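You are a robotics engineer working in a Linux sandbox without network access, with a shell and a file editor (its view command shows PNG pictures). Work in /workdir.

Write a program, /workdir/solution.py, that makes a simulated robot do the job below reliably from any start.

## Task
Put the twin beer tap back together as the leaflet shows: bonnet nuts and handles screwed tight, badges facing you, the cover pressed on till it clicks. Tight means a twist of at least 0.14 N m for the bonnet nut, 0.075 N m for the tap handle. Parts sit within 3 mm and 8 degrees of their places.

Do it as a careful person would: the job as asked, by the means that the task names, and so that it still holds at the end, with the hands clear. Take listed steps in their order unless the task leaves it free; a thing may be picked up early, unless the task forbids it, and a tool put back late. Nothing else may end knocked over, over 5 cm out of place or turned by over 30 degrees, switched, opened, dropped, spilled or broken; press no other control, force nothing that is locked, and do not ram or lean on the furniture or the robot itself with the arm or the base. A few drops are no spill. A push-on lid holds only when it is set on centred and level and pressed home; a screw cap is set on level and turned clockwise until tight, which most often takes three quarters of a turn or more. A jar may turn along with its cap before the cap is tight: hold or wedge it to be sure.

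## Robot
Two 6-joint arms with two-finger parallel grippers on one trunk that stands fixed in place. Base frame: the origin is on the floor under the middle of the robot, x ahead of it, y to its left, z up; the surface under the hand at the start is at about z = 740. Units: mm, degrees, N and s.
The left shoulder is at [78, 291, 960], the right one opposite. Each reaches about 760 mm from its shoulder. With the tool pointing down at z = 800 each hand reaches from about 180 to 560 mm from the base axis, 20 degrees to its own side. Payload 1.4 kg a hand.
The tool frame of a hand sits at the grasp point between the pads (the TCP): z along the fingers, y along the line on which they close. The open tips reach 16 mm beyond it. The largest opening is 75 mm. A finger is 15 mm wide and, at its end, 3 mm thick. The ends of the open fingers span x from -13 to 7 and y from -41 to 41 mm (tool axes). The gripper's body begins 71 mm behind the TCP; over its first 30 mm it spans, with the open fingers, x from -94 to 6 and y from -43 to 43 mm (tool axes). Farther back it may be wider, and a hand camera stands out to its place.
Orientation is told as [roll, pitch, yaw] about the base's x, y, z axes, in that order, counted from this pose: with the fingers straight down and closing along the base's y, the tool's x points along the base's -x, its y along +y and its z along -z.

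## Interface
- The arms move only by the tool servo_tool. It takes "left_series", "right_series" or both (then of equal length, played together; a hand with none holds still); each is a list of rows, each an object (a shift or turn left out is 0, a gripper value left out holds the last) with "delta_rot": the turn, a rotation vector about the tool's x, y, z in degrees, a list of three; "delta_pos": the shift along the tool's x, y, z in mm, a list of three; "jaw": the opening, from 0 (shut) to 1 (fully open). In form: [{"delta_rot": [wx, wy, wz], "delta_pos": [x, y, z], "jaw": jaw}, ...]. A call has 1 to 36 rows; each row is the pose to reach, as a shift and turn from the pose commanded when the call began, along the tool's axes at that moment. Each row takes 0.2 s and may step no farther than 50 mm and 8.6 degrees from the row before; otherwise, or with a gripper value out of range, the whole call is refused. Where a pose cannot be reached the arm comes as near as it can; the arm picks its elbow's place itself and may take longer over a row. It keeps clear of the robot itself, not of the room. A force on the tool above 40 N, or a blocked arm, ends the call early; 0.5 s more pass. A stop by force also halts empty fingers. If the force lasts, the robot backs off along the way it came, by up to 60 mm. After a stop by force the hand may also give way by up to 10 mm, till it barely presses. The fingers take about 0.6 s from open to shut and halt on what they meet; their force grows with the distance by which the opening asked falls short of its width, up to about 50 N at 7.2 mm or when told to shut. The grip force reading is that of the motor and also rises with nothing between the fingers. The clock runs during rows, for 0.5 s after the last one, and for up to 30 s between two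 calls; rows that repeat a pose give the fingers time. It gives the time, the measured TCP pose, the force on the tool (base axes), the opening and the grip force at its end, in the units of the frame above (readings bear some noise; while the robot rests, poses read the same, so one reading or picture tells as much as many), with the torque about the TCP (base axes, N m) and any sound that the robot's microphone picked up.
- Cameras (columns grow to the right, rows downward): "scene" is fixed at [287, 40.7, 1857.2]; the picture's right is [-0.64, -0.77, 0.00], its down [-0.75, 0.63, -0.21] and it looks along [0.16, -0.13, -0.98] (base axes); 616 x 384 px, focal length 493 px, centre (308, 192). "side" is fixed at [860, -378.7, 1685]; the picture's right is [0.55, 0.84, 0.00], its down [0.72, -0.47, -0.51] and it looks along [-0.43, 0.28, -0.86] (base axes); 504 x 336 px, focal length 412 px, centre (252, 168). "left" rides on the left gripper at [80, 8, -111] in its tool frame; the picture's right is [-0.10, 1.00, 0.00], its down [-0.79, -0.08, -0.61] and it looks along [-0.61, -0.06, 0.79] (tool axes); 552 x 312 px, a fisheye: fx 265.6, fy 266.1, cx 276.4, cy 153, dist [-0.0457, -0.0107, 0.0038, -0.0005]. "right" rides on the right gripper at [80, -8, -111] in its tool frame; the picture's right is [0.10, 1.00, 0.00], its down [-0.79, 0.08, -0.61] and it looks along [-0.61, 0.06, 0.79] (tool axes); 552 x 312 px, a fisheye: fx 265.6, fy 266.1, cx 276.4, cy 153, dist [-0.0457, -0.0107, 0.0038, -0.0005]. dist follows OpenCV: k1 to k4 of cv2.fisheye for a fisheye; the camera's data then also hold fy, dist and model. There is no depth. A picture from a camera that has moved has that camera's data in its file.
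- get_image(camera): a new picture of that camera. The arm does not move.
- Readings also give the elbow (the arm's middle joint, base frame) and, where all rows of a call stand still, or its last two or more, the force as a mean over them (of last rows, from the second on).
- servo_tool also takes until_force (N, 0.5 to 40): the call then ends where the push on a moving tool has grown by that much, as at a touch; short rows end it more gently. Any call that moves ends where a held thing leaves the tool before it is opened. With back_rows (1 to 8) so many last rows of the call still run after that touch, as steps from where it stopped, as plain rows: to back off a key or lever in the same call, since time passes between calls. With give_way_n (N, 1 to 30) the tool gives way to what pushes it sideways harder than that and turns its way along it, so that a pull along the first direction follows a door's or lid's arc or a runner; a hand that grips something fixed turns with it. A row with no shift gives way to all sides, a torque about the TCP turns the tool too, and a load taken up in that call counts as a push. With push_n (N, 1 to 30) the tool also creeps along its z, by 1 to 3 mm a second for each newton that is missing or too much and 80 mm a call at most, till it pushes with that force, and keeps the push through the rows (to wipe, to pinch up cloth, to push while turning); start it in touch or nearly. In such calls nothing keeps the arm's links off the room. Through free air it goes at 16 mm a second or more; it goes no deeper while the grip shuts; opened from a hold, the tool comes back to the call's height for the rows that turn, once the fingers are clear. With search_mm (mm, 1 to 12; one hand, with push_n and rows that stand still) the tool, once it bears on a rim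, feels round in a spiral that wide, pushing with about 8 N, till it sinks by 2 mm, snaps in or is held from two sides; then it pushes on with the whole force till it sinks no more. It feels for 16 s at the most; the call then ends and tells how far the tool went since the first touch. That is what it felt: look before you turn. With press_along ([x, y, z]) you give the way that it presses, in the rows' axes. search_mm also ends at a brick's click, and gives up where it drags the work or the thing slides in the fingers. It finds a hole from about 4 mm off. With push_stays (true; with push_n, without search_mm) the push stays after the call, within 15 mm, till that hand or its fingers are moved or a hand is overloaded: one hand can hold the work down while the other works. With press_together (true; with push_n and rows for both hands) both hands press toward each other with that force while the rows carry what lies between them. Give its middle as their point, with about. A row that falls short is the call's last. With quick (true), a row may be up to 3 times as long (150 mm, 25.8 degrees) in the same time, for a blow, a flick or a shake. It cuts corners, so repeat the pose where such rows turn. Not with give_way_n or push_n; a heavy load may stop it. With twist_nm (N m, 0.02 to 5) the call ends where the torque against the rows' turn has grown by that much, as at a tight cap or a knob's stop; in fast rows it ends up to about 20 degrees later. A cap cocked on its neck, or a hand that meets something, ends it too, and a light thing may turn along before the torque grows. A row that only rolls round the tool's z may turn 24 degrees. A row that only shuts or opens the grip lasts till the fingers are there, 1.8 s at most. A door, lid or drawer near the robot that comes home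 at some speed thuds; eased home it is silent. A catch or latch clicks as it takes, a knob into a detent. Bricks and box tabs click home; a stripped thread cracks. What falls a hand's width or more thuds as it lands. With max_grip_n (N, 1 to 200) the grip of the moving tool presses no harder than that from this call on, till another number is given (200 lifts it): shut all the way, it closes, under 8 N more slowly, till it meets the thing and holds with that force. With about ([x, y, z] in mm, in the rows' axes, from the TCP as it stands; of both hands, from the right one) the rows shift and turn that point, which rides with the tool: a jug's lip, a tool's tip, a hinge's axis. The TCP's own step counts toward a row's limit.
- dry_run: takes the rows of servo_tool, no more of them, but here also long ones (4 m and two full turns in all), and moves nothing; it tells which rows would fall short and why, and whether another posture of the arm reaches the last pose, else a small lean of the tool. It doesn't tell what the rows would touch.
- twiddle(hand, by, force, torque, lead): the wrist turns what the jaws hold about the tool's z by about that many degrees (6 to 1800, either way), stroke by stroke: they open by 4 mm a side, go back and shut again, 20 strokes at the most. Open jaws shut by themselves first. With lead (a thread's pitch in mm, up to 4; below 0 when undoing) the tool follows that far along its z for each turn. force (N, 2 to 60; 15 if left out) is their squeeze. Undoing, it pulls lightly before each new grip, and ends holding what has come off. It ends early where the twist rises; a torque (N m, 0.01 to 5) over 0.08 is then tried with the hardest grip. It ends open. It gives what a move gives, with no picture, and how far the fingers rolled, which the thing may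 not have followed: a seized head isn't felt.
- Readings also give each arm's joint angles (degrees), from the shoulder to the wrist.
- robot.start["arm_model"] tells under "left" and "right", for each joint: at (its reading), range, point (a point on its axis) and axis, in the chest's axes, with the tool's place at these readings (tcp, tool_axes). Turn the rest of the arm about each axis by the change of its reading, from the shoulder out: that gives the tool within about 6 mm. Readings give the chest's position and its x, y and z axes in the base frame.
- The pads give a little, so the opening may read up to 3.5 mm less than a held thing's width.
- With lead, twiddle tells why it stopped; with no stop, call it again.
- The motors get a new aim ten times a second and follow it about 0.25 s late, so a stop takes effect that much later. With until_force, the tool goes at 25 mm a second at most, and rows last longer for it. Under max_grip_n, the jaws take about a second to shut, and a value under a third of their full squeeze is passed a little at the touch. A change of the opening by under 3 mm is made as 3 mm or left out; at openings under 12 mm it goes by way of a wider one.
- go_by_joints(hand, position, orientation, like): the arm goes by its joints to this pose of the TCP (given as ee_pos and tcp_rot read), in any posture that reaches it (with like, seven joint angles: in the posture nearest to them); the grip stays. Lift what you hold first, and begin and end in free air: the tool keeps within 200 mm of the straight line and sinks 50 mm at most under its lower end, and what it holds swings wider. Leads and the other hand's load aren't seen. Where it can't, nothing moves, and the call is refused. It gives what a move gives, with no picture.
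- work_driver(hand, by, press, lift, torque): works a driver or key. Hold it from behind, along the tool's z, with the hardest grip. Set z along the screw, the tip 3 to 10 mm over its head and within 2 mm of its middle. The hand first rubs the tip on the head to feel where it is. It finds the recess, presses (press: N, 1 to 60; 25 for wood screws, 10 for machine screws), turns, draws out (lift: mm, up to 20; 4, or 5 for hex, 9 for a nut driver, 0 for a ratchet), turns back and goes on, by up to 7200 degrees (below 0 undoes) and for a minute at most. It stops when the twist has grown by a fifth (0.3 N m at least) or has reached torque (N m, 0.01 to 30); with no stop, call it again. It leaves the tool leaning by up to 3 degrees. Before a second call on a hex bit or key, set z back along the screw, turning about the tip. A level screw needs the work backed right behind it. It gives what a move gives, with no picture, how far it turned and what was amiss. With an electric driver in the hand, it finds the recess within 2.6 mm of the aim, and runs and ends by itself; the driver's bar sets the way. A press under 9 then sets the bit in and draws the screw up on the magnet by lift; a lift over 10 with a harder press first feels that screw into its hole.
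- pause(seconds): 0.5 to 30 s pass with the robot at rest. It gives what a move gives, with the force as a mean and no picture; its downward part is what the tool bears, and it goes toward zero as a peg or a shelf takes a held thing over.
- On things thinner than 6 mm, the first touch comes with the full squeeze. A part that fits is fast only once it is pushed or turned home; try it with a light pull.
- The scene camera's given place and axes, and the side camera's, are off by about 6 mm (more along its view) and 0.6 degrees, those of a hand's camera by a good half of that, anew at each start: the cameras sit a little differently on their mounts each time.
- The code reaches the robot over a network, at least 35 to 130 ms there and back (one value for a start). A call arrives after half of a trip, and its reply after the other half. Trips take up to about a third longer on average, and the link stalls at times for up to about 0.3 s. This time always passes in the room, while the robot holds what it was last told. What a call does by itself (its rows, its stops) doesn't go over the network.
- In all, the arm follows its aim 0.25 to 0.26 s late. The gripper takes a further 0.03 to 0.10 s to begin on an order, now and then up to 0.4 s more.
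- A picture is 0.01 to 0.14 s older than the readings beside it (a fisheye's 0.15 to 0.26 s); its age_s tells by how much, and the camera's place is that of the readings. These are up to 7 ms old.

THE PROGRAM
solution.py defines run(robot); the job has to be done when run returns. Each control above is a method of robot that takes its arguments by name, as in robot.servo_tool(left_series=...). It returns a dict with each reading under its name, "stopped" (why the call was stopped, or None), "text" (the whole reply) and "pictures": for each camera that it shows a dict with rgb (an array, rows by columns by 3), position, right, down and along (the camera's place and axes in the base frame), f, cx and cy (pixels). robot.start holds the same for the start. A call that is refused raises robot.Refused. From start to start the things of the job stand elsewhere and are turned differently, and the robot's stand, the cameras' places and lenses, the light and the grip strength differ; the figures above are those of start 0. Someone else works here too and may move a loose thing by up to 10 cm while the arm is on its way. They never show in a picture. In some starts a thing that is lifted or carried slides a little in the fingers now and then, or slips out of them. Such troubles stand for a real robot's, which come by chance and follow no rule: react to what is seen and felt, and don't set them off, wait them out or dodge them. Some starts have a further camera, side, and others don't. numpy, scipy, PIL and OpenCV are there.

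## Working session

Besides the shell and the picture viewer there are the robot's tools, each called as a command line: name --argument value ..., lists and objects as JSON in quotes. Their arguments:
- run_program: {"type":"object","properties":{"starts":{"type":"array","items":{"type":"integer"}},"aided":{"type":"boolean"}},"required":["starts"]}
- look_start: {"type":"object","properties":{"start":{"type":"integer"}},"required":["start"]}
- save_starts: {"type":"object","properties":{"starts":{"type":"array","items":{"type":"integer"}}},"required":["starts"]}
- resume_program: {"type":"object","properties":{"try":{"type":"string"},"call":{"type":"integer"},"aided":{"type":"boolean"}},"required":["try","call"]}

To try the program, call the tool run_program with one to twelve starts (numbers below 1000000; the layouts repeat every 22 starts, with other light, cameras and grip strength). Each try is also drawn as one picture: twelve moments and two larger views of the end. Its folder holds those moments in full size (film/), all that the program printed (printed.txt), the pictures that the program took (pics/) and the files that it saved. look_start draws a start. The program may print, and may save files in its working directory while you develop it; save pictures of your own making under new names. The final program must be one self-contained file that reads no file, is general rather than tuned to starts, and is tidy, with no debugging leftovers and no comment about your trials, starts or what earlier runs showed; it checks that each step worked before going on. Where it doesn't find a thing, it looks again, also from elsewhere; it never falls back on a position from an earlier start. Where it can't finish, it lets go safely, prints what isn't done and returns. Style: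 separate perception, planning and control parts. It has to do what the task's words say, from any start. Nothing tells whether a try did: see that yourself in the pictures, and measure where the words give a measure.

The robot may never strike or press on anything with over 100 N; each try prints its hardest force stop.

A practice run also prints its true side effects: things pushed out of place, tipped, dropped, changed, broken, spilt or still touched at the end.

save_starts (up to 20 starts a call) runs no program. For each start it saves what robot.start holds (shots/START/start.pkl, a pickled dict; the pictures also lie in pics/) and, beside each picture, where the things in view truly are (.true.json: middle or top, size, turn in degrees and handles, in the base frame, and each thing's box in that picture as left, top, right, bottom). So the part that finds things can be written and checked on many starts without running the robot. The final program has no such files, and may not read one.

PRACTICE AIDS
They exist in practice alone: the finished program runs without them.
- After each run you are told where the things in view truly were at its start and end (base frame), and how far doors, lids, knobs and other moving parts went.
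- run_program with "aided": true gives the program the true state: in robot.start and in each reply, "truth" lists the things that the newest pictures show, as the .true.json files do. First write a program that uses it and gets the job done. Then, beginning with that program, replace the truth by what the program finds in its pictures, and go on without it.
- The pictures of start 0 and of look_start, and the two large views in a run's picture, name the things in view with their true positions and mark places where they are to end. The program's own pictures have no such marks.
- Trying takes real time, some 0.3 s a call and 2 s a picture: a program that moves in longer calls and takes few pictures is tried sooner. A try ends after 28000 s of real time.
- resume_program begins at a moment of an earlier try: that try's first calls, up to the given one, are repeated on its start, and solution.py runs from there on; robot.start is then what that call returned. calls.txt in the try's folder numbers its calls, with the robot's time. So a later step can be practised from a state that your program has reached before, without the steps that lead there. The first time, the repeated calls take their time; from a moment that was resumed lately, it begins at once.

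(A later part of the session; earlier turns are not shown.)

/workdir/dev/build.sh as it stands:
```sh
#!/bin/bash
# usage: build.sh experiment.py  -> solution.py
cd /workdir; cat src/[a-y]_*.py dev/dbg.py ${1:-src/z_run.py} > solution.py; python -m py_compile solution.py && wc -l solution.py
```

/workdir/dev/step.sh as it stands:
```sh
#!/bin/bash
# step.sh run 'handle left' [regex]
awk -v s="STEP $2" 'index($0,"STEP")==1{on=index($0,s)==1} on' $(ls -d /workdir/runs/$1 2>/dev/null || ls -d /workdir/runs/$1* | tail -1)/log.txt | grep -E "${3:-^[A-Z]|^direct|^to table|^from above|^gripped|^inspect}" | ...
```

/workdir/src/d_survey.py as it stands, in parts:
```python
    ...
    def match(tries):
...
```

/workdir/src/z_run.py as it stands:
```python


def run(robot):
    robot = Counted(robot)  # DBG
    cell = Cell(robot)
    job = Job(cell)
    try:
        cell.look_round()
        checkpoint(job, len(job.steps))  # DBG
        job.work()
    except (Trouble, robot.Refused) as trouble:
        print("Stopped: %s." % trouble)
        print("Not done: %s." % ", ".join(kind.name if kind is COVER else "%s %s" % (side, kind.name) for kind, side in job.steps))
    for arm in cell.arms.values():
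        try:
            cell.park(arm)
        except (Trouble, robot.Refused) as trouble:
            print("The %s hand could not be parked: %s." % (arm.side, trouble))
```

View /workdir/v/a.png

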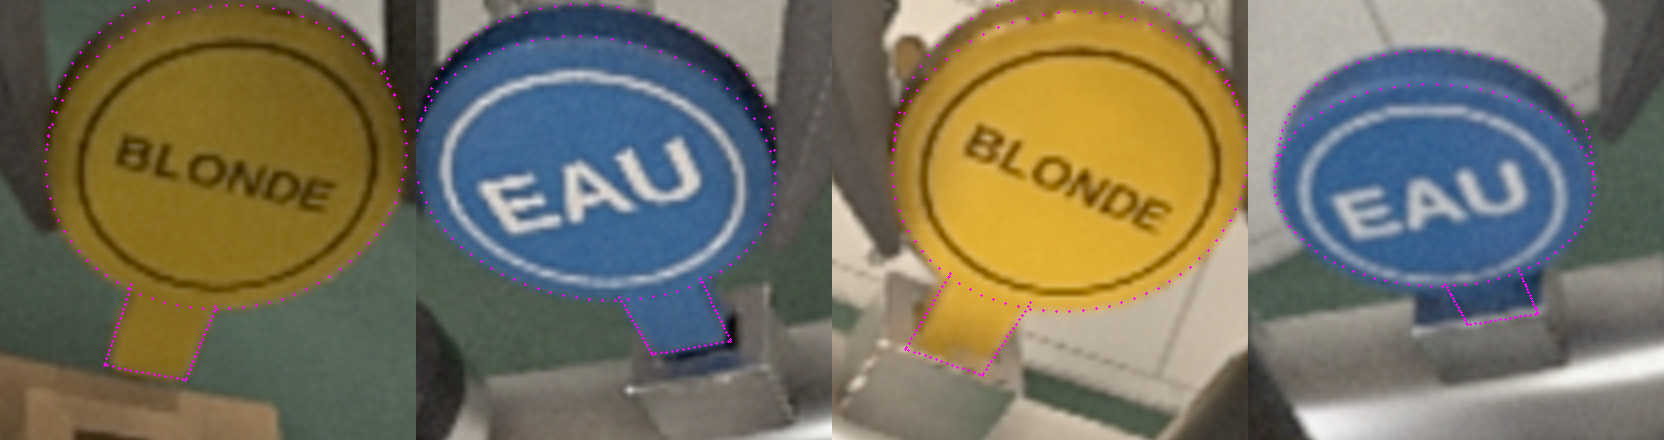

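```bash
cd /workdir/dev; ./step.sh 050_start2 "bonnet nut right" '^T |^TRY|^direct|^to table|^SLID|^gripped|^TROUBLE|^measure bon|^inspect' 170 | sed 's/(\[.*//' | head -60; grep -h -B1 RESISTS ../runs/050_start*/log.txt | grep -h "STROKE\|RESISTS" | cut -c1-60 | paste - - | head -0; for s in 2 6 9 13 14; do grep -h "STROKE\|RESISTS" ../runs/050_start$s/log.txt | grep -B1 RESISTS | grep -v "^--" | paste - - ; done
```

```text
measure bonnet nut [(21,167,0.88,0.72),(3,-174,0.87,0.53),(91,121,0.72,0.42),(89,-55,0.61,0.46),(178,0,0.74,0.45)]
inspect bonnet nut [317.63,-316.96,761.8] 21.48 0.77
direct 1.16 ('right',28.505979732475115,10.)
T 92 - fit 0.74 off [-122.6,-233.3,-86.3] tilt 21 F [-1,0,0] true -93.0 t21 e-t [-10,-4,0] 
T 93 - fit 0.41 off [-122.7,-233.1,-86.1] tilt 21 F [-1,0,3] true -95.0 t40 e-t [-12,-2,-2] 
gripped 35.4 34.0
T 94 H fit 0.42 off [-123.2,-234.4,-42.8] tilt 20 F [1,0,-3] true -56.0 t104 e-t [-2,4,4] 
T 95 H fit 0.39 off [2.2,-6.0,74.2] tilt 1 F [-6,-3,-3] true 67.0 t90 e-t [1,1,1] 
T 96 H fit 0.41 off [-0.7,-1.6,32.2] tilt 1 F [5,3,1] true 23.0 t90 e-t [2,1,3] 
T 97 H fit 0.44 off [-1.2,-0.8,30.1] tilt 1 F [6,4,2] true 21.0 t89 e-t [2,0,2] 
T 98 H fit 0.43 off [-1.6,0.7,30.5] tilt 0 F [-2,-3,-2] true 23.0 t89 e-t [1,1,1] 
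TRY lower bonnet nut 20.2 1
T 99 H fit 0.38 off [-7.8,-0.0,19.8] tilt 2 F [-3,-2,0] true 13.0 t89 e-t [1,1,0] 
TROUBLE bonnet nut right the right hand met something
measure bonnet nut [(90,138,0.88,0.67),(90,138,0.88,0.67),(1,147,0.75,0.42),(89,-42,0.56,0.57),(89,-42,0.56,0.57),(178,-1,0.74,0.41)]
inspect bonnet nut [300.65,44.43,756.85] 90.31 0.78
direct 2.49 ('right',22.547492627221633,70.)
T 100 - fit 0.63 off [-133.4,118.0,-75.1] tilt 90 F [1,6,-1] true -96.0 t90 e-t [-12,-5,0] 
T 101 - fit 0.66 off [-133.2,117.9,-75.2] tilt 90 F [-2,-6,2] true -96.0 t90 e-t [-12,-5,0] 
gripped 33.4 34.0
T 102 H fit 0.67 off [-132.7,118.7,-33.8] tilt 88 F [0,1,-3] true -56.0 t90 e-t [-12,-6,1] 
T 103 H fit 0.68 off [-0.2,-3.8,73.6] tilt 1 F [-1,-1,0] true 72.0 t3 e-t [-10,-3,0] 
SLID
T 104 H fit 0.66 off [2.2,-1.3,31.3] tilt 5 F [1,0,3] true 30.0 t2 e-t [-10,-4,1] 
T 105 H fit 0.61 off [-0.1,0.6,30.0] tilt 0 F [0,1,-4] true 27.0 t7 e-t [-10,-4,0] 
TRY lower bonnet nut 20.2 1
SLID
T 106 H fit 0.68 off [2.1,2.8,19.6] tilt 2 F [-1,0,-1] true 15.0 t7 e-t [-5,-2,2] 
T 107 H fit 0.69 off [1.8,0.4,12.0] tilt 1 F [1,1,2] true 8.0 t5 e-t [-5,-2,3] 
T 108 H fit 0.68 off [1.5,0.3,11.5] tilt 1 F [3,2,-1] true 8.0 t5 e-t [-5,-2,3] 
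T 109 H fit 0.68 off [1.3,0.2,11.4] tilt 0 F [3,2,-2] true 7.0 t5 e-t [-6,-2,3] 
TRY lower bonnet nut 2.2 1
T 110 H fit 0.68 off [4.0,2.5,9.5] tilt 2 F [-3,0,1] true 6.0 t4 e-t [-5,-2,3] 
TRY lower bonnet nut 2.2 4
SLID
T 111 H fit 0.71 off [4.1,2.1,5.9] tilt 3 F [5,3,-2] true 4.0 t2 e-t [-7,-2,1] 
TRY lower bonnet nut 2.2 7
T 112 H fit 0.68 off [5.4,2.6,5.8] tilt 2 F [-1,-1,0] true 4.0 t2 e-t [-7,-3,1] 
TRY lower bonnet nut 2.2 7
T 113 H fit 0.67 off [5.6,2.2,5.9] tilt 2 F [-1,0,4] true 4.0 t2 e-t [-7,-3,1] 
T 114 - fit 0.56 off [5.4,2.7,3.1] tilt 1 F [-1,0,-2] true 4.0 t0 e-t [-6,-2,-1] 
T 115 - fit 0.70 off [1.5,0.4,4.3] tilt 1 F [-6,-4,-1] true 4.0 t0 e-t [-10,-5,0] 
T 116 - fit 0.69 off [1.1,0.3,4.4] tilt 1 F [-4,-2,-2] true 4.0 t0 e-t [-10,-5,0] 
T 117 - fit 0.66 off [0.9,0.0,2.6] tilt 1 F [7,4,0] true 3.0 t0 e-t [-10,-5,0] 
T 118 - fit 0.67 off [0.6,-0.1,1.7] tilt 1 F [1,1,0] true 1.0 t0 e-t [-10,-5,0] 
T 119 - fit 0.67 off [0.4,-0.2,0.2] tilt 0 F [-4,-3,-2] true 0.0 t0 e-t [-10,-5,1] 
STROKE 36.18 -0.07 32.6 True	RESISTS [0.08, 0.06, 0.04, 0.07] 0.23
STROKE 1107.41 0.27 32.4 False	RESISTS [0.58, 0.32, 0.12, 0.56] 0.21
STROKE 1188.64 0.46 32.8 False	RESISTS [0.35, 0.22, 0.46, 0.48] 0.22
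STROKE 1191.49 0.08 22.7 True	RESISTS [0.05, 0.06, 0.19, 0.25] 0.21
STROKE 1195.17 0.26 22.7 False	RESISTS [0.04, 0.09, 0.2, 0.25] 0.22
STROKE 1073.77 0.22 32.8 False	RESISTS [0.31, 0.5, 0.56, 0.48] 0.23
STROKE 1069.58 -0.22 33.6 True	RESISTS [0.27, 0.2, 0.6, 0.49] 0.22
STROKE 1130.88 0.23 23.0 False	RESISTS [0.1, 0.24, 0.23, 0.25] 0.22
STROKE 1072.7 0.19 32.9 False	RESISTS [0.35, 0.63, 0.52, 0.28] 0.21
STROKE 1062.96 -0.2 32.5 True	RESISTS [0.29, 0.12, 0.4, 0.5] 0.23
STROKE 1162.37 0.28 22.8 False	RESISTS [0.19, 0.3, 0.22, 0.24] 0.22
STROKE 1190.43 0.09 22.8 True	RESISTS [0.05, 0.23, 0.23, 0.29] 0.22
STROKE 368.38 -0.03 32.5 True	RESISTS [0.09, 0.03, 0.09, 0.08] 0.21
STROKE 1081.31 0.29 33.5 False	RESISTS [0.11, 0.56, 0.4, 0.2] 0.21
STROKE 1065.6 -0.22 32.5 True	RESISTS [0.36, 0.21, 0.27, 0.49] 0.22
STROKE 1072.92 0.22 32.8 False	RESISTS [0.33, 0.48, 0.35, 0.12] 0.22
STROKE 1070.26 0.21 32.8 False	RESISTS [0.29, 0.5, 0.39, 0.25] 0.24
STROKE 1191.66 0.27 22.6 False	RESISTS [0.08, 0.22, 0.23, 0.16] 0.21
STROKE 1196.87 0.18 22.6 False	RESISTS [0.18, 0.26, 0.23, 0.22] 0.2
```

```bash
cd /workdir/dev; cat > fits.py <<'E'
import sys,glob,re,collections,numpy as np
D=collections.defaultdict(list)
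for f in [f for a in sys.argv[1:] for f in glob.glob('/workdir/runs/%s*/log.txt'%a)]:
    for l in open(f):
        m=re.match(r'T (\d+) (.{5,6}) ([H-]) fit (\S+)',l)
        if m:D[m[2],m[3]].append((float(m[4]),f.split('/')[3][4:].replace('start','')+':'+m[1]))
for k,v in sorted(D.items()):
    v.sort();print(k,len(v),np.percentile([a for a,_ in v],[10,50,90]).round(2),' '.join('%.2f@%s'%x for x in v[:7]))
E
python fits.py 050; grep -h -A3 "^SLID" ../runs/050_start{9,13,14,6}/log.txt | grep "^T " | cut -c1-130; grep -h -B1 "^SLID" ../runs/050_start{9,13,14,6}/log.txt | grep "^slide"
```

```text
('badge', '-') 18 [0.71 0.74 0.76] 0.68@9:148 0.70@9:147 0.71@2:163 0.72@14:133 0.72@9:139 0.73@14:132 0.73@14:141
('badge', 'H') 38 [0.72 0.73 0.77] 0.70@9:140 0.71@14:134 0.71@2:156 0.72@14:143 0.72@14:144 0.72@14:145 0.72@14:146
('ball l', '-') 30 [0.55 0.6  0.63] 0.53@14:40 0.54@13:41 0.54@2:46 0.55@14:32 0.55@6:44 0.56@2:47 0.57@14:33
('ball l', 'H') 57 [0.5  0.56 0.59] 0.47@6:43 0.48@13:31 0.48@14:37 0.48@14:38 0.49@6:34 0.50@13:27 0.50@14:44
('bonnet', '-') 85 [0.59 0.66 0.7 ] 0.41@2:93 0.54@6:73 0.56@2:114 0.56@9:100 0.57@13:66 0.57@13:67 0.57@6:105
('bonnet', 'H') 91 [0.58 0.66 0.7 ] 0.38@2:99 0.39@2:95 0.41@2:96 0.42@2:94 0.43@2:98 0.44@2:97 0.56@6:74
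('cover', '-') 25 [0.65 0.73 0.79] 0.62@14:1 0.65@14:9 0.65@6:9 0.65@9:15 0.69@14:2 0.69@2:9 0.69@6:7
('cover', 'H') 30 [0.64 0.74 0.79] 0.62@14:7 0.63@14:4 0.64@14:5 0.64@14:8 0.66@14:6 0.67@13:5 0.68@13:6
('fricti', '-') 30 [0.74 0.83 0.84] 0.65@14:67 0.73@13:51 0.74@2:66 0.74@9:71 0.75@13:65 0.76@6:71 0.77@14:57
('fricti', 'H') 82 [0.72 0.76 0.79] 0.64@14:66 0.67@9:70 0.70@14:56 0.70@2:74 0.71@9:68 0.72@14:61 0.72@2:65
('handle', '-') 64 [0.72 0.77 0.81] 0.60@13:96 0.67@13:95 0.69@14:102 0.71@14:120 0.71@9:103 0.72@14:127 0.72@9:104
('handle', 'H') 56 [0.61 0.65 0.7 ] 0.58@14:111 0.59@2:141 0.60@14:108 0.60@14:110 0.60@14:112 0.61@14:107 0.61@9:110
('seat r', '-') 31 [0.72 0.81 0.84] 0.11@6:17 0.68@13:23 0.70@14:18 0.72@6:16 0.74@14:13 0.75@14:12 0.76@9:17
('seat r', 'H') 64 [0.58 0.66 0.75] 0.55@13:14 0.55@13:21 0.55@9:32 0.56@9:25 0.57@6:15 0.58@13:20 0.58@14:16
T 6 cover H fit 0.79 off [2.7, 2.2, 6.5] tilt 6 F [2, 2, 7] true 5.0 t5 e-t [3, 3, -1]
T 8 cover H fit 0.77 off [2.0, 1.2, 6.2] tilt 5 F [2, 2, 7] true 5.0 t5 e-t [2, 3, -1]
T 10 cover H fit 0.71 off [5.0, 2.4, 6.9] tilt 3 F [2, 0, 6] true 8.0 t0 e-t [3, 3, -1]
T 12 cover H fit 0.72 off [-0.6, -0.6, 0.8] tilt 0 F [4, 1, 3] true 1.0 t3 e-t [2, 2, -1]
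T 22 seat r H fit 0.64 off [-1.2, -0.1, 0.3] tilt 8 F [-4, -1, 0] true -0.2 t1 e-t [-2, 2, -1]
T 69 bonnet H fit 0.64 off [-2.5, -4.2, 70.9] tilt 2 F [-1, 1, 1] true 70.0 t2 e-t [-4, 2, -1] ('lev', [-2, 3], 0)
T 73 bonnet H fit 0.66 off [-0.1, 0.2, 3.8] tilt 4 F [-14, -7, 10] true 4.0 t0 e-t [-3, 3, -1] ('lev', [-2, 3], 0)
T 97 handle H fit 0.69 off [100.8, 140.8, -89.0] tilt 76 F [4, -2, -1] true -105.0 t77 e-t [-7, 5, 3] ('lev', [0, 1], 0)
T 78 bonnet H fit 0.65 off [0.3, -0.5, 4.3] tilt 3 F [-9, 11, 6] true 4.0 t0 e-t [-1, -3, 0] ('lev', [1, 2], 0)
T 83 bonnet H fit 0.62 off [1.6, 0.9, 3.8] tilt 0 F [-8, -5, 6] true 4.0 t0 e-t [-2, -1, -1] ('lev', [-2, 2], 0)
slide? 48.76 163.83 122.89 155.39 [0.38, 0.07, 0.03, 0.07, 6.43, 0.31]
slide? 36.6 154.74 113.8 148.6 [0.93, -0.03, -1.25, 0.06, 6.34, 0.16]
slide? 87.45 148.32 103.8 146.21 [0.62, 0.04, 0.35, 0.04, 4.47, 0.2]
slide? 78.73 113.08 105.76 146.35 [0.75, -0.03, -1.31, 0.09, -0.1, -0.14]
slide? 31.94 65.37 39.95 62.21 [0.63, 0.14, -0.15, -0.14, 8.69, -0.24]
slide? 59.71 123.28 78.17 123.02 [1.38, -0.27, 1.18, 0.7, -0.16, -1.2]
slide? 73.64 123.14 103.46 156.52 [-0.01, -0.02, 0.06, 0.05, 4.28, -0.25]
slide? 77.93 143.67 94.18 136.99 [4.42, -0.14, -6.26, 0.63, 2.84, 0.61]
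slide? 94.34 163.18 107.62 165.69 [-0.68, -0.11, -0.12, 0.02, 3.88, 0.01]
slide? 67.34 171.55 106.0 171.98 [0.09, -0.01, 3.09, 0.04, 0.32, -0.07]
```

```bash
cd /workdir && dev/build.sh && wc -l src/*.py solution.py
```

```text
2623 solution.py
   326 src/a_geometry.py
   148 src/b_models.py
   247 src/c_fit.py
   382 src/d_survey.py
   221 src/e_parts.py
   114 src/m_paths.py
   274 src/n_grasps.py
   156 src/p_arm.py
   206 src/q_cell.py
   217 src/r_carry.py
   124 src/s_fasten.py
   120 src/t_job.py
    18 src/z_run.py
  2623 solution.py
  5176 total
```

```bash
cd /workdir && cat src/n_grasps.py
```

```text
# ----------------------------------------------------------------------------
# Planning: grasps
# ----------------------------------------------------------------------------

TIP_PINCH, DEEP_PINCH = np.array([1.5, 0.0, 11.8]), np.array([-1.0, 0.0, 8.0])
SHUT_TIPS = np.array([(x, y, FINGER_TIP) for x in (-4, 6) for y in (-3.3, 3.3)])


class Grasp:
    """The tool's pose in a part's frame, the width that the fingers meet, and how much worse than the best it is.

    The part's points `centred` come to lie midway between the fingers as they close.
    """

    def __init__(self, height, R, width, cost=0.0, pinch=TIP_PINCH, centred=((0, 0, -10), (0, 0, 10))):
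        self.pose, self.width, self.cost = Pose((0, 0, height), R) @ Pose(-pinch), width, cost
        self.centred = np.array(centred) + UP * height


def grasps_of(kind, step=10):
    leans = np.arange(-130.0, 131, step)
    if kind is HANDLE:
        return [Grasp(height, leaning(0, lean), width, cost)
                for height, width, cost in ((11, 17, 0.0), (32, 18, 0.6), (50, 20.5, 0.9)) for lean in leans if abs(lean) > 45]
    if kind is LEVER:
        return [Grasp(52, leaning(spin, lean), 8, lean / 60, DEEP_PINCH) for spin in range(0, 180, 10) for lean in range(0, 71, 10)]
    if kind is BADGE:
        rims = [Grasp(42, rx(roll) @ leaning(0, lean), 50, abs(roll) / 90 + abs(lean) / 90, DEEP_PINCH, (4 * EX, -4 * EX))
                for roll in range(-60, 61, 10) for lean in range(-10, 91, 10)]
        faces = [Grasp(42, rx(roll) @ leaning(spin, 0), 8, 0.6 + abs(roll) / 120, DEEP_PINCH, (9 * EY, -9 * EY, 9 * UP))
                 for roll in range(-90, 91, 10) for spin in (90, -90)]
        return rims + faces
    height, pinch = {COVER: (9.3, TIP_PINCH), SEAT_RING: (11, TIP_PINCH), FRICTION_RING: (8.3, TIP_PINCH), NUT: (21, DEEP_PINCH)}[kind]
    return [Grasp(height, leaning(0, lean), 2 * kind.radius, abs(lean) / 60, pinch) for lean in leans]


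def spare_grasps_of(kind):
    """More grasps, good enough to move a part to a better spot: closer together, and also by its two ends."""
    if kind is HANDLE:
        return [Grasp(height, leaning(0, lean), 2 * kind.radius_at(height), abs(height - 50) / 60)
                for height in range(10, 80, 8) for lean in range(-145, 146, 5) if abs(lean) > 30]
    ends = [Grasp(kind.height / 2, rx(turn) @ TOOL_DOWN, kind.height, 0.0, TIP_PINCH + 0.4 * kind.radius * UP, 10 * circle(3))
            for turn in (90, -90)]
    return ends + grasps_of(kind, 5)


def symmetries_of(kind, flips, step):
    """The changes of a part's pose that leave it as it is."""
    spins = [Pose(R=rz(spin)) for spin in range(0, 360, 360 if kind is BADGE else 180 if kind is LEVER else step)]
    return spins + [Pose((0, 0, kind.height), rx(180)) @ spin for spin in spins if kind.either_way and flips]


GRASPS = {kind: grasps_of(kind) for kind in LOOSE_KINDS + (LEVER, BADGE)}
HAND_CORNERS = np.array([(86, 0, -119), (-85, 45, -80), (-85, -45, -80), (0, 50, -75), (0, -50, -75), (-CRANK, 0, -HAND)])


class Hold:
    """A hand at a part: the tool's pose, the way out from there, the opening on that way, and how awkward it all is."""

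    def __init__(self, side, grasp, tool, way, opening, cost):
        self.side, self.grasp, self.tool, self.way, self.opening, self.cost = side, grasp, tool, way, opening, cost


class Reach:
    """Rates the poses of one hand in a room."""

    def __init__(self, survey, side, room):
        self.survey, self.side, self.room, self.palm = survey, side, room, palm_balls(side)

    def posture(self, tool):
        """How awkward the arm is with the tool like this, leaving the fingers aside; infinite if it cannot be."""
        joints = self.survey.joints_for(self.side, tool)
        if joint_room(joints) < 4:
            return np.inf
        gap = self.room.gap(np.concatenate([placed(self.palm, tool), link_balls(joints, self.side)[1]]))
        if gap < 6:
            return np.inf
        return 5 / joint_room(joints) + 6 / gap + ((joints[4] - 90) / 70) ** 2 + (joints[5] / 130) ** 2

    def finger_gap(self, tool, width):
        return self.room.gap(placed(finger_balls(width), tool))

    def blind(self, grasp, tool):
        """Whether something stands between the hand's camera and the foot of the part."""
        eye, foot = tool((80, 8 * sign_of(self.side), -111)), (tool @ grasp.pose.inv).p
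        return self.room.solids.hide([foot + 45 * unit(eye - foot)], eye, shrink=-9.0)[0]

    def hold(self, grasp, tool, rise, slanting=False, tilt=0.0):
        """The best way in and out for this grasp; `slanting` also allows those along the fingers."""
        cost = self.posture(tool)
        if tilt:
            cost = max(cost, self.posture(tool.shifted(10 * UP).turned(rotation(-1.3 * tilt * tool.R[:, 1]))))
        ways = [UP * rise] + [rise * unit(lift * UP - tool.axis) for lift in (0.4, 0.0) if slanting and tool.axis[2] < -0.2]
        for extra, way in zip((0.0, 1.0, 1.3), ways if cost < np.inf else ()):
            line = [tool.shifted(way * share) for share in (0, 0.15, 0.35, 0.6, 1)]
            for opening, price in ((grasp.width + 14, 0.0), (grasp.width + 6, 1.0)) if grasp.width else ((0, 0.0),):
                if all(self.finger_gap(pose, opening + 2) > 0.8 for pose in line):
                    worst = max(cost, self.posture(line[-1]), self.posture(line[-2]))
                    if worst < np.inf:
                        worst += extra + price + 2 * self.blind(grasp, line[2])
                        return Hold(self.side, grasp, tool, way, opening, worst)
        return None

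    def holds(self, part, grasps, rise, lying, tilt=0.0, step=10):
        """For each of the grasps that works on this part, lying or to be placed with room to tilt it, the best Hold."""
        frames, found = [part.pose @ symmetry for symmetry in symmetries_of(part.kind, lying, step)], {}
        places, turns = np.array([frame.p for frame in frames]), np.array([frame.R for frame in frames])
        for grasp in grasps:
            corners = places[:, None] + grasp.pose(HAND_CORNERS) @ turns.transpose(0, 2, 1)
            wrist = np.linalg.norm(corners[:, -1] - shoulder(self.side), axis=1)
            likely = np.flatnonzero((corners[..., 2].min(1) > TABLE + 22) & (wrist < 605))
            rated = sorted((self.posture(frames[k] @ grasp.pose), k) for k in likely)
            options = (self.hold(grasp, frames[k] @ grasp.pose, rise, lying and part.kind in LOOSE_KINDS, tilt)
                       for cost, k in rated if cost < np.inf)
            options = list(itertools.islice(filter(None, options), 4))
            if options:
                found[grasp] = min(options, key=cost_of)
        return found

    def leeway(self, tool):
        """By how much the arm, with its fingers shut, keeps within all its limits; negative if it does not."""
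        joints = self.survey.joints_for(self.side, tool)
        if joints is None:
            return -norm(tool(HAND_CORNERS[-1]) - shoulder(self.side)) / 10
        gap = self.room.gap(np.concatenate([placed(self.palm, tool), link_balls(joints, self.side)[1]]))
        return min(gap - 6, 2 * (joint_room(joints) - 4), 3 * (self.finger_gap(tool, 2) - 1))

    def touches(self, part):
        """Holds with the shut fingertips on top of a part, the best ones first."""
        kind, random = part.kind, np.random.default_rng(0)
        top = 1 / max(abs(part.pose.axis[2]) / (kind.height / 2), norm(part.pose.axis[:2]) / kind.radius_at(kind.height / 2))

        def grasp_with(turn, lean, roll):
            R = leaning(heading(part.middle - shoulder(self.side)) + turn, lean) @ rz(roll)
            lowness = np.exp(-SHUT_TIPS @ R[2] / 1.5)
            return Grasp(kind.height / 2, part.pose.R.T @ R, 0, pinch=lowness @ SHUT_TIPS / lowness.sum() - top * R[2])

        tries, rated = random.uniform([-90, -10, -160], [90, 75, 160], (1500, 3)), []
        for spread in (12, 6, 3, 0):
            rated += [(self.leeway(part.pose @ grasp_with(*angles).pose), angles) for angles in tries]
            rated.sort(key=first, reverse=True)
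            tries = np.repeat([angles for _, angles in rated[:30]], 10, 0) + random.normal(0, spread, (300, 3))
        grasps = [grasp_with(*angles) for leeway, angles in rated[::4] if leeway > 0]
        return sorted(filter(None, (self.hold(grasp, part.pose @ grasp.pose, 45, slanting=True) for grasp in grasps)), key=cost_of)

    def from_above(self, place, pinch, width, sweep):
        """The cost and pose of the best tool that has its point `pinch` at a place and can turn to and fro about it."""
        options = [(np.inf, None)]
        for lean, turn in itertools.product(range(0, 61, 5), range(-60, 61, 15)):
            tool = Pose(place, leaning(heading(place - shoulder(self.side)) + turn, lean)) @ Pose(-pinch)
            poses = [tool.turned(rz(a), place) for a in np.linspace(sweep / 2, -sweep / 2, 5 if sweep else 1)]
            cost = lean / 40
            for pose in poses + [poses[0].shifted(45 * UP)]:
                if cost < min(options, key=first)[0]:
                    cost = max(cost, lean / 40 + self.posture(pose)) if self.finger_gap(pose, width) > 0.8 else np.inf
            options.append((cost, tool))
        return min(options, key=first)


# ----------------------------------------------------------------------------
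# Planning: routes of a part
# ----------------------------------------------------------------------------

class Route:
    """One move of a part, from one Hold to another. It is to "fit", to "rest" on the table, or to "drag" there."""

    def __init__(self, cost=np.inf, pick=None, place=None, purpose="fit"):
        self.cost, self.pick, self.place, self.purpose = cost, pick, place, purpose


def cost_of(option):
    return option.cost


def cheapest(routes):
    return min(routes, key=cost_of, default=Route())


def pairs(picks, places, purpose):
    """The routes with those grasps that work at both ends."""
    return [Route(pick.cost + places[grasp].cost + grasp.cost * (purpose == "fit"), pick, places[grasp], purpose)
            for grasp, pick in picks.items() if grasp in places]


class Routes:
    """The ways to bring one part to its seat."""

    EASY, DEAD_END = 3.0, 12.0

    def __init__(self, survey, sides, room, part, side):
        self.survey, self.room, self.part, self.kind = survey, room, part, part.kind
        self.reaches = [Reach(survey, hand, room) for hand in sides]
        seat, rise = Part(part.kind, survey.pose("tap") @ seat_of(part.kind, side)), ENTRY_HEIGHTS[part.kind] - SEAT_HEIGHTS[part.kind]
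        self.fitting = [reach.holds(seat, GRASPS[part.kind], rise + 15, False, ENTRY_TILTS.get(part.kind, 0.0))
                        for reach in self.reaches]

    def best(self, may_rest):
        """The part's next move: to its seat if that is easy, else to a spot from which it is easier."""
        direct = self.to_seat(self.part)
        if self.kind not in LOOSE_KINDS or direct.cost < (self.EASY if may_rest else np.inf):
            return direct
        route = self.to_table(GRASPS[self.kind], direct.cost - 1)
        if min(route.cost, direct.cost) == np.inf:
            route = self.to_table(spare_grasps_of(self.kind), np.inf, step=5)
            route = route if route.cost < np.inf else self.by_dragging()
        return route if route.cost < np.inf else direct

    def to_seat(self, part):
        return cheapest(route for reach, places in zip(self.reaches, self.fitting)
                        for route in pairs(reach.holds(part, places, 45, True), places, "fit"))

    def to_table(self, grasps, limit, step=10):
        """The best route to a free spot, and an attitude, from which the way to the seat costs less than `limit`."""
        routes = []
        for reach in self.reaches:
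            picks = reach.holds(self.part, grasps, 45, True, step=step).values()
            picks = {pick.grasp: pick for pick in sorted(picks, key=lambda pick: pick.cost + pick.grasp.cost * (step < 10))[:30]}
            for rank, spot in enumerate(free_spots(self.survey, self.room, self.kind, reach.side, 3) if picks else ()):
                for rest in rest_choices(self.part, spot):
                    route = cheapest(pairs(picks, reach.holds(rest, picks, 35, False), "rest"))
                    routes.append((route.cost + 0.3 * rank, route, rest))
        best = Route()
        for cost, route, rest in sorted(routes, key=first):
            if cost + 0.8 < best.cost:
                onward = min(self.to_seat(rest).cost, self.DEAD_END)
                route.cost = cost + 1.5 * onward if onward < limit else np.inf
                best = cheapest([best, route])
        return best

    def by_dragging(self):
        """The best route on which the fingertips drag the part to where it can be grasped, or else toward the hand."""
        part, routes = self.part, []
        surface = part.middle + self.kind.points @ part.pose.R.T + 1.5 * UP
        touches = [reach.touches(part)[:80] for reach in self.reaches]
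        for shift in np.concatenate([circle(12) * length for length in (40, 75, 110)]):
            shares = np.linspace(0.2, 1, 8)
            if min(self.room.solids.distance(surface + share * shift).min() for share in shares) < 0:
                continue
            floor = self.survey.ground(np.array([part.middle, part.middle + shift]))
            end = Part(self.kind, part.pose.shifted(shift + (floor[1] - floor[0]) * UP))
            grasped = min((hold.cost for reach in self.reaches for hold in reach.holds(end, GRASPS[self.kind], 45, True).values()),
                          default=self.DEAD_END + min(norm(end.middle - shoulder(reach.side)) for reach in self.reaches) / 50)
            for reach, picks in zip(self.reaches, touches):
                for pick in picks:
                    place = reach.hold(pick.grasp, end.pose @ pick.grasp.pose, 45, slanting=True)
                    line = (pick.tool.toward(place.tool, share) for share in shares[::2]) if place else ()
                    if place and all(reach.posture(tool) < np.inf and reach.finger_gap(tool, 2) > 0.8 for tool in line):
                        routes.append(Route(max(pick.cost, place.cost) + grasped + norm(shift) / 100, pick, place, "drag"))
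                        break
        return cheapest(routes)


def free_spots(survey, room, kind, hand, count=4):
    """Points on the bare table, with room round them, where this hand works at ease."""
    points = survey.bare[survey.bare[:, 0] > 265]
    gaps = room.solids.distance(points + 3 * UP) - kind.height / 2
    offsets = points[:, :2] - shoulder(hand)[:2]
    costs = np.abs(np.linalg.norm(offsets, axis=1) - 370) / 100 + np.abs(points[:, 1]) / 600 + 60 / np.maximum(gaps, 1)
    costs[gaps < 25] = np.inf
    spots = []
    while len(spots) < count and costs.min(initial=np.inf) < np.inf:
        spots.append(points[np.argmin(costs)])
        costs[np.linalg.norm(points - spots[-1], axis=1) < 70] = np.inf
    return spots


def rest_choices(part, spot):
    """The part standing at a spot, lying there in any direction, or, if it is so now, upside down."""
    kind = part.kind
    lying = [Part(kind, Pose(spot + kind.radius * UP - R[:, 2] * kind.height / 2, R)) for R in frames_along(circle(12))]
    standing = Part(kind, Pose(spot))
    return [standing] * (kind is not HANDLE) + lying * (kind is not COVER) + [standing.flipped()] * (part.tilt > 135)
```

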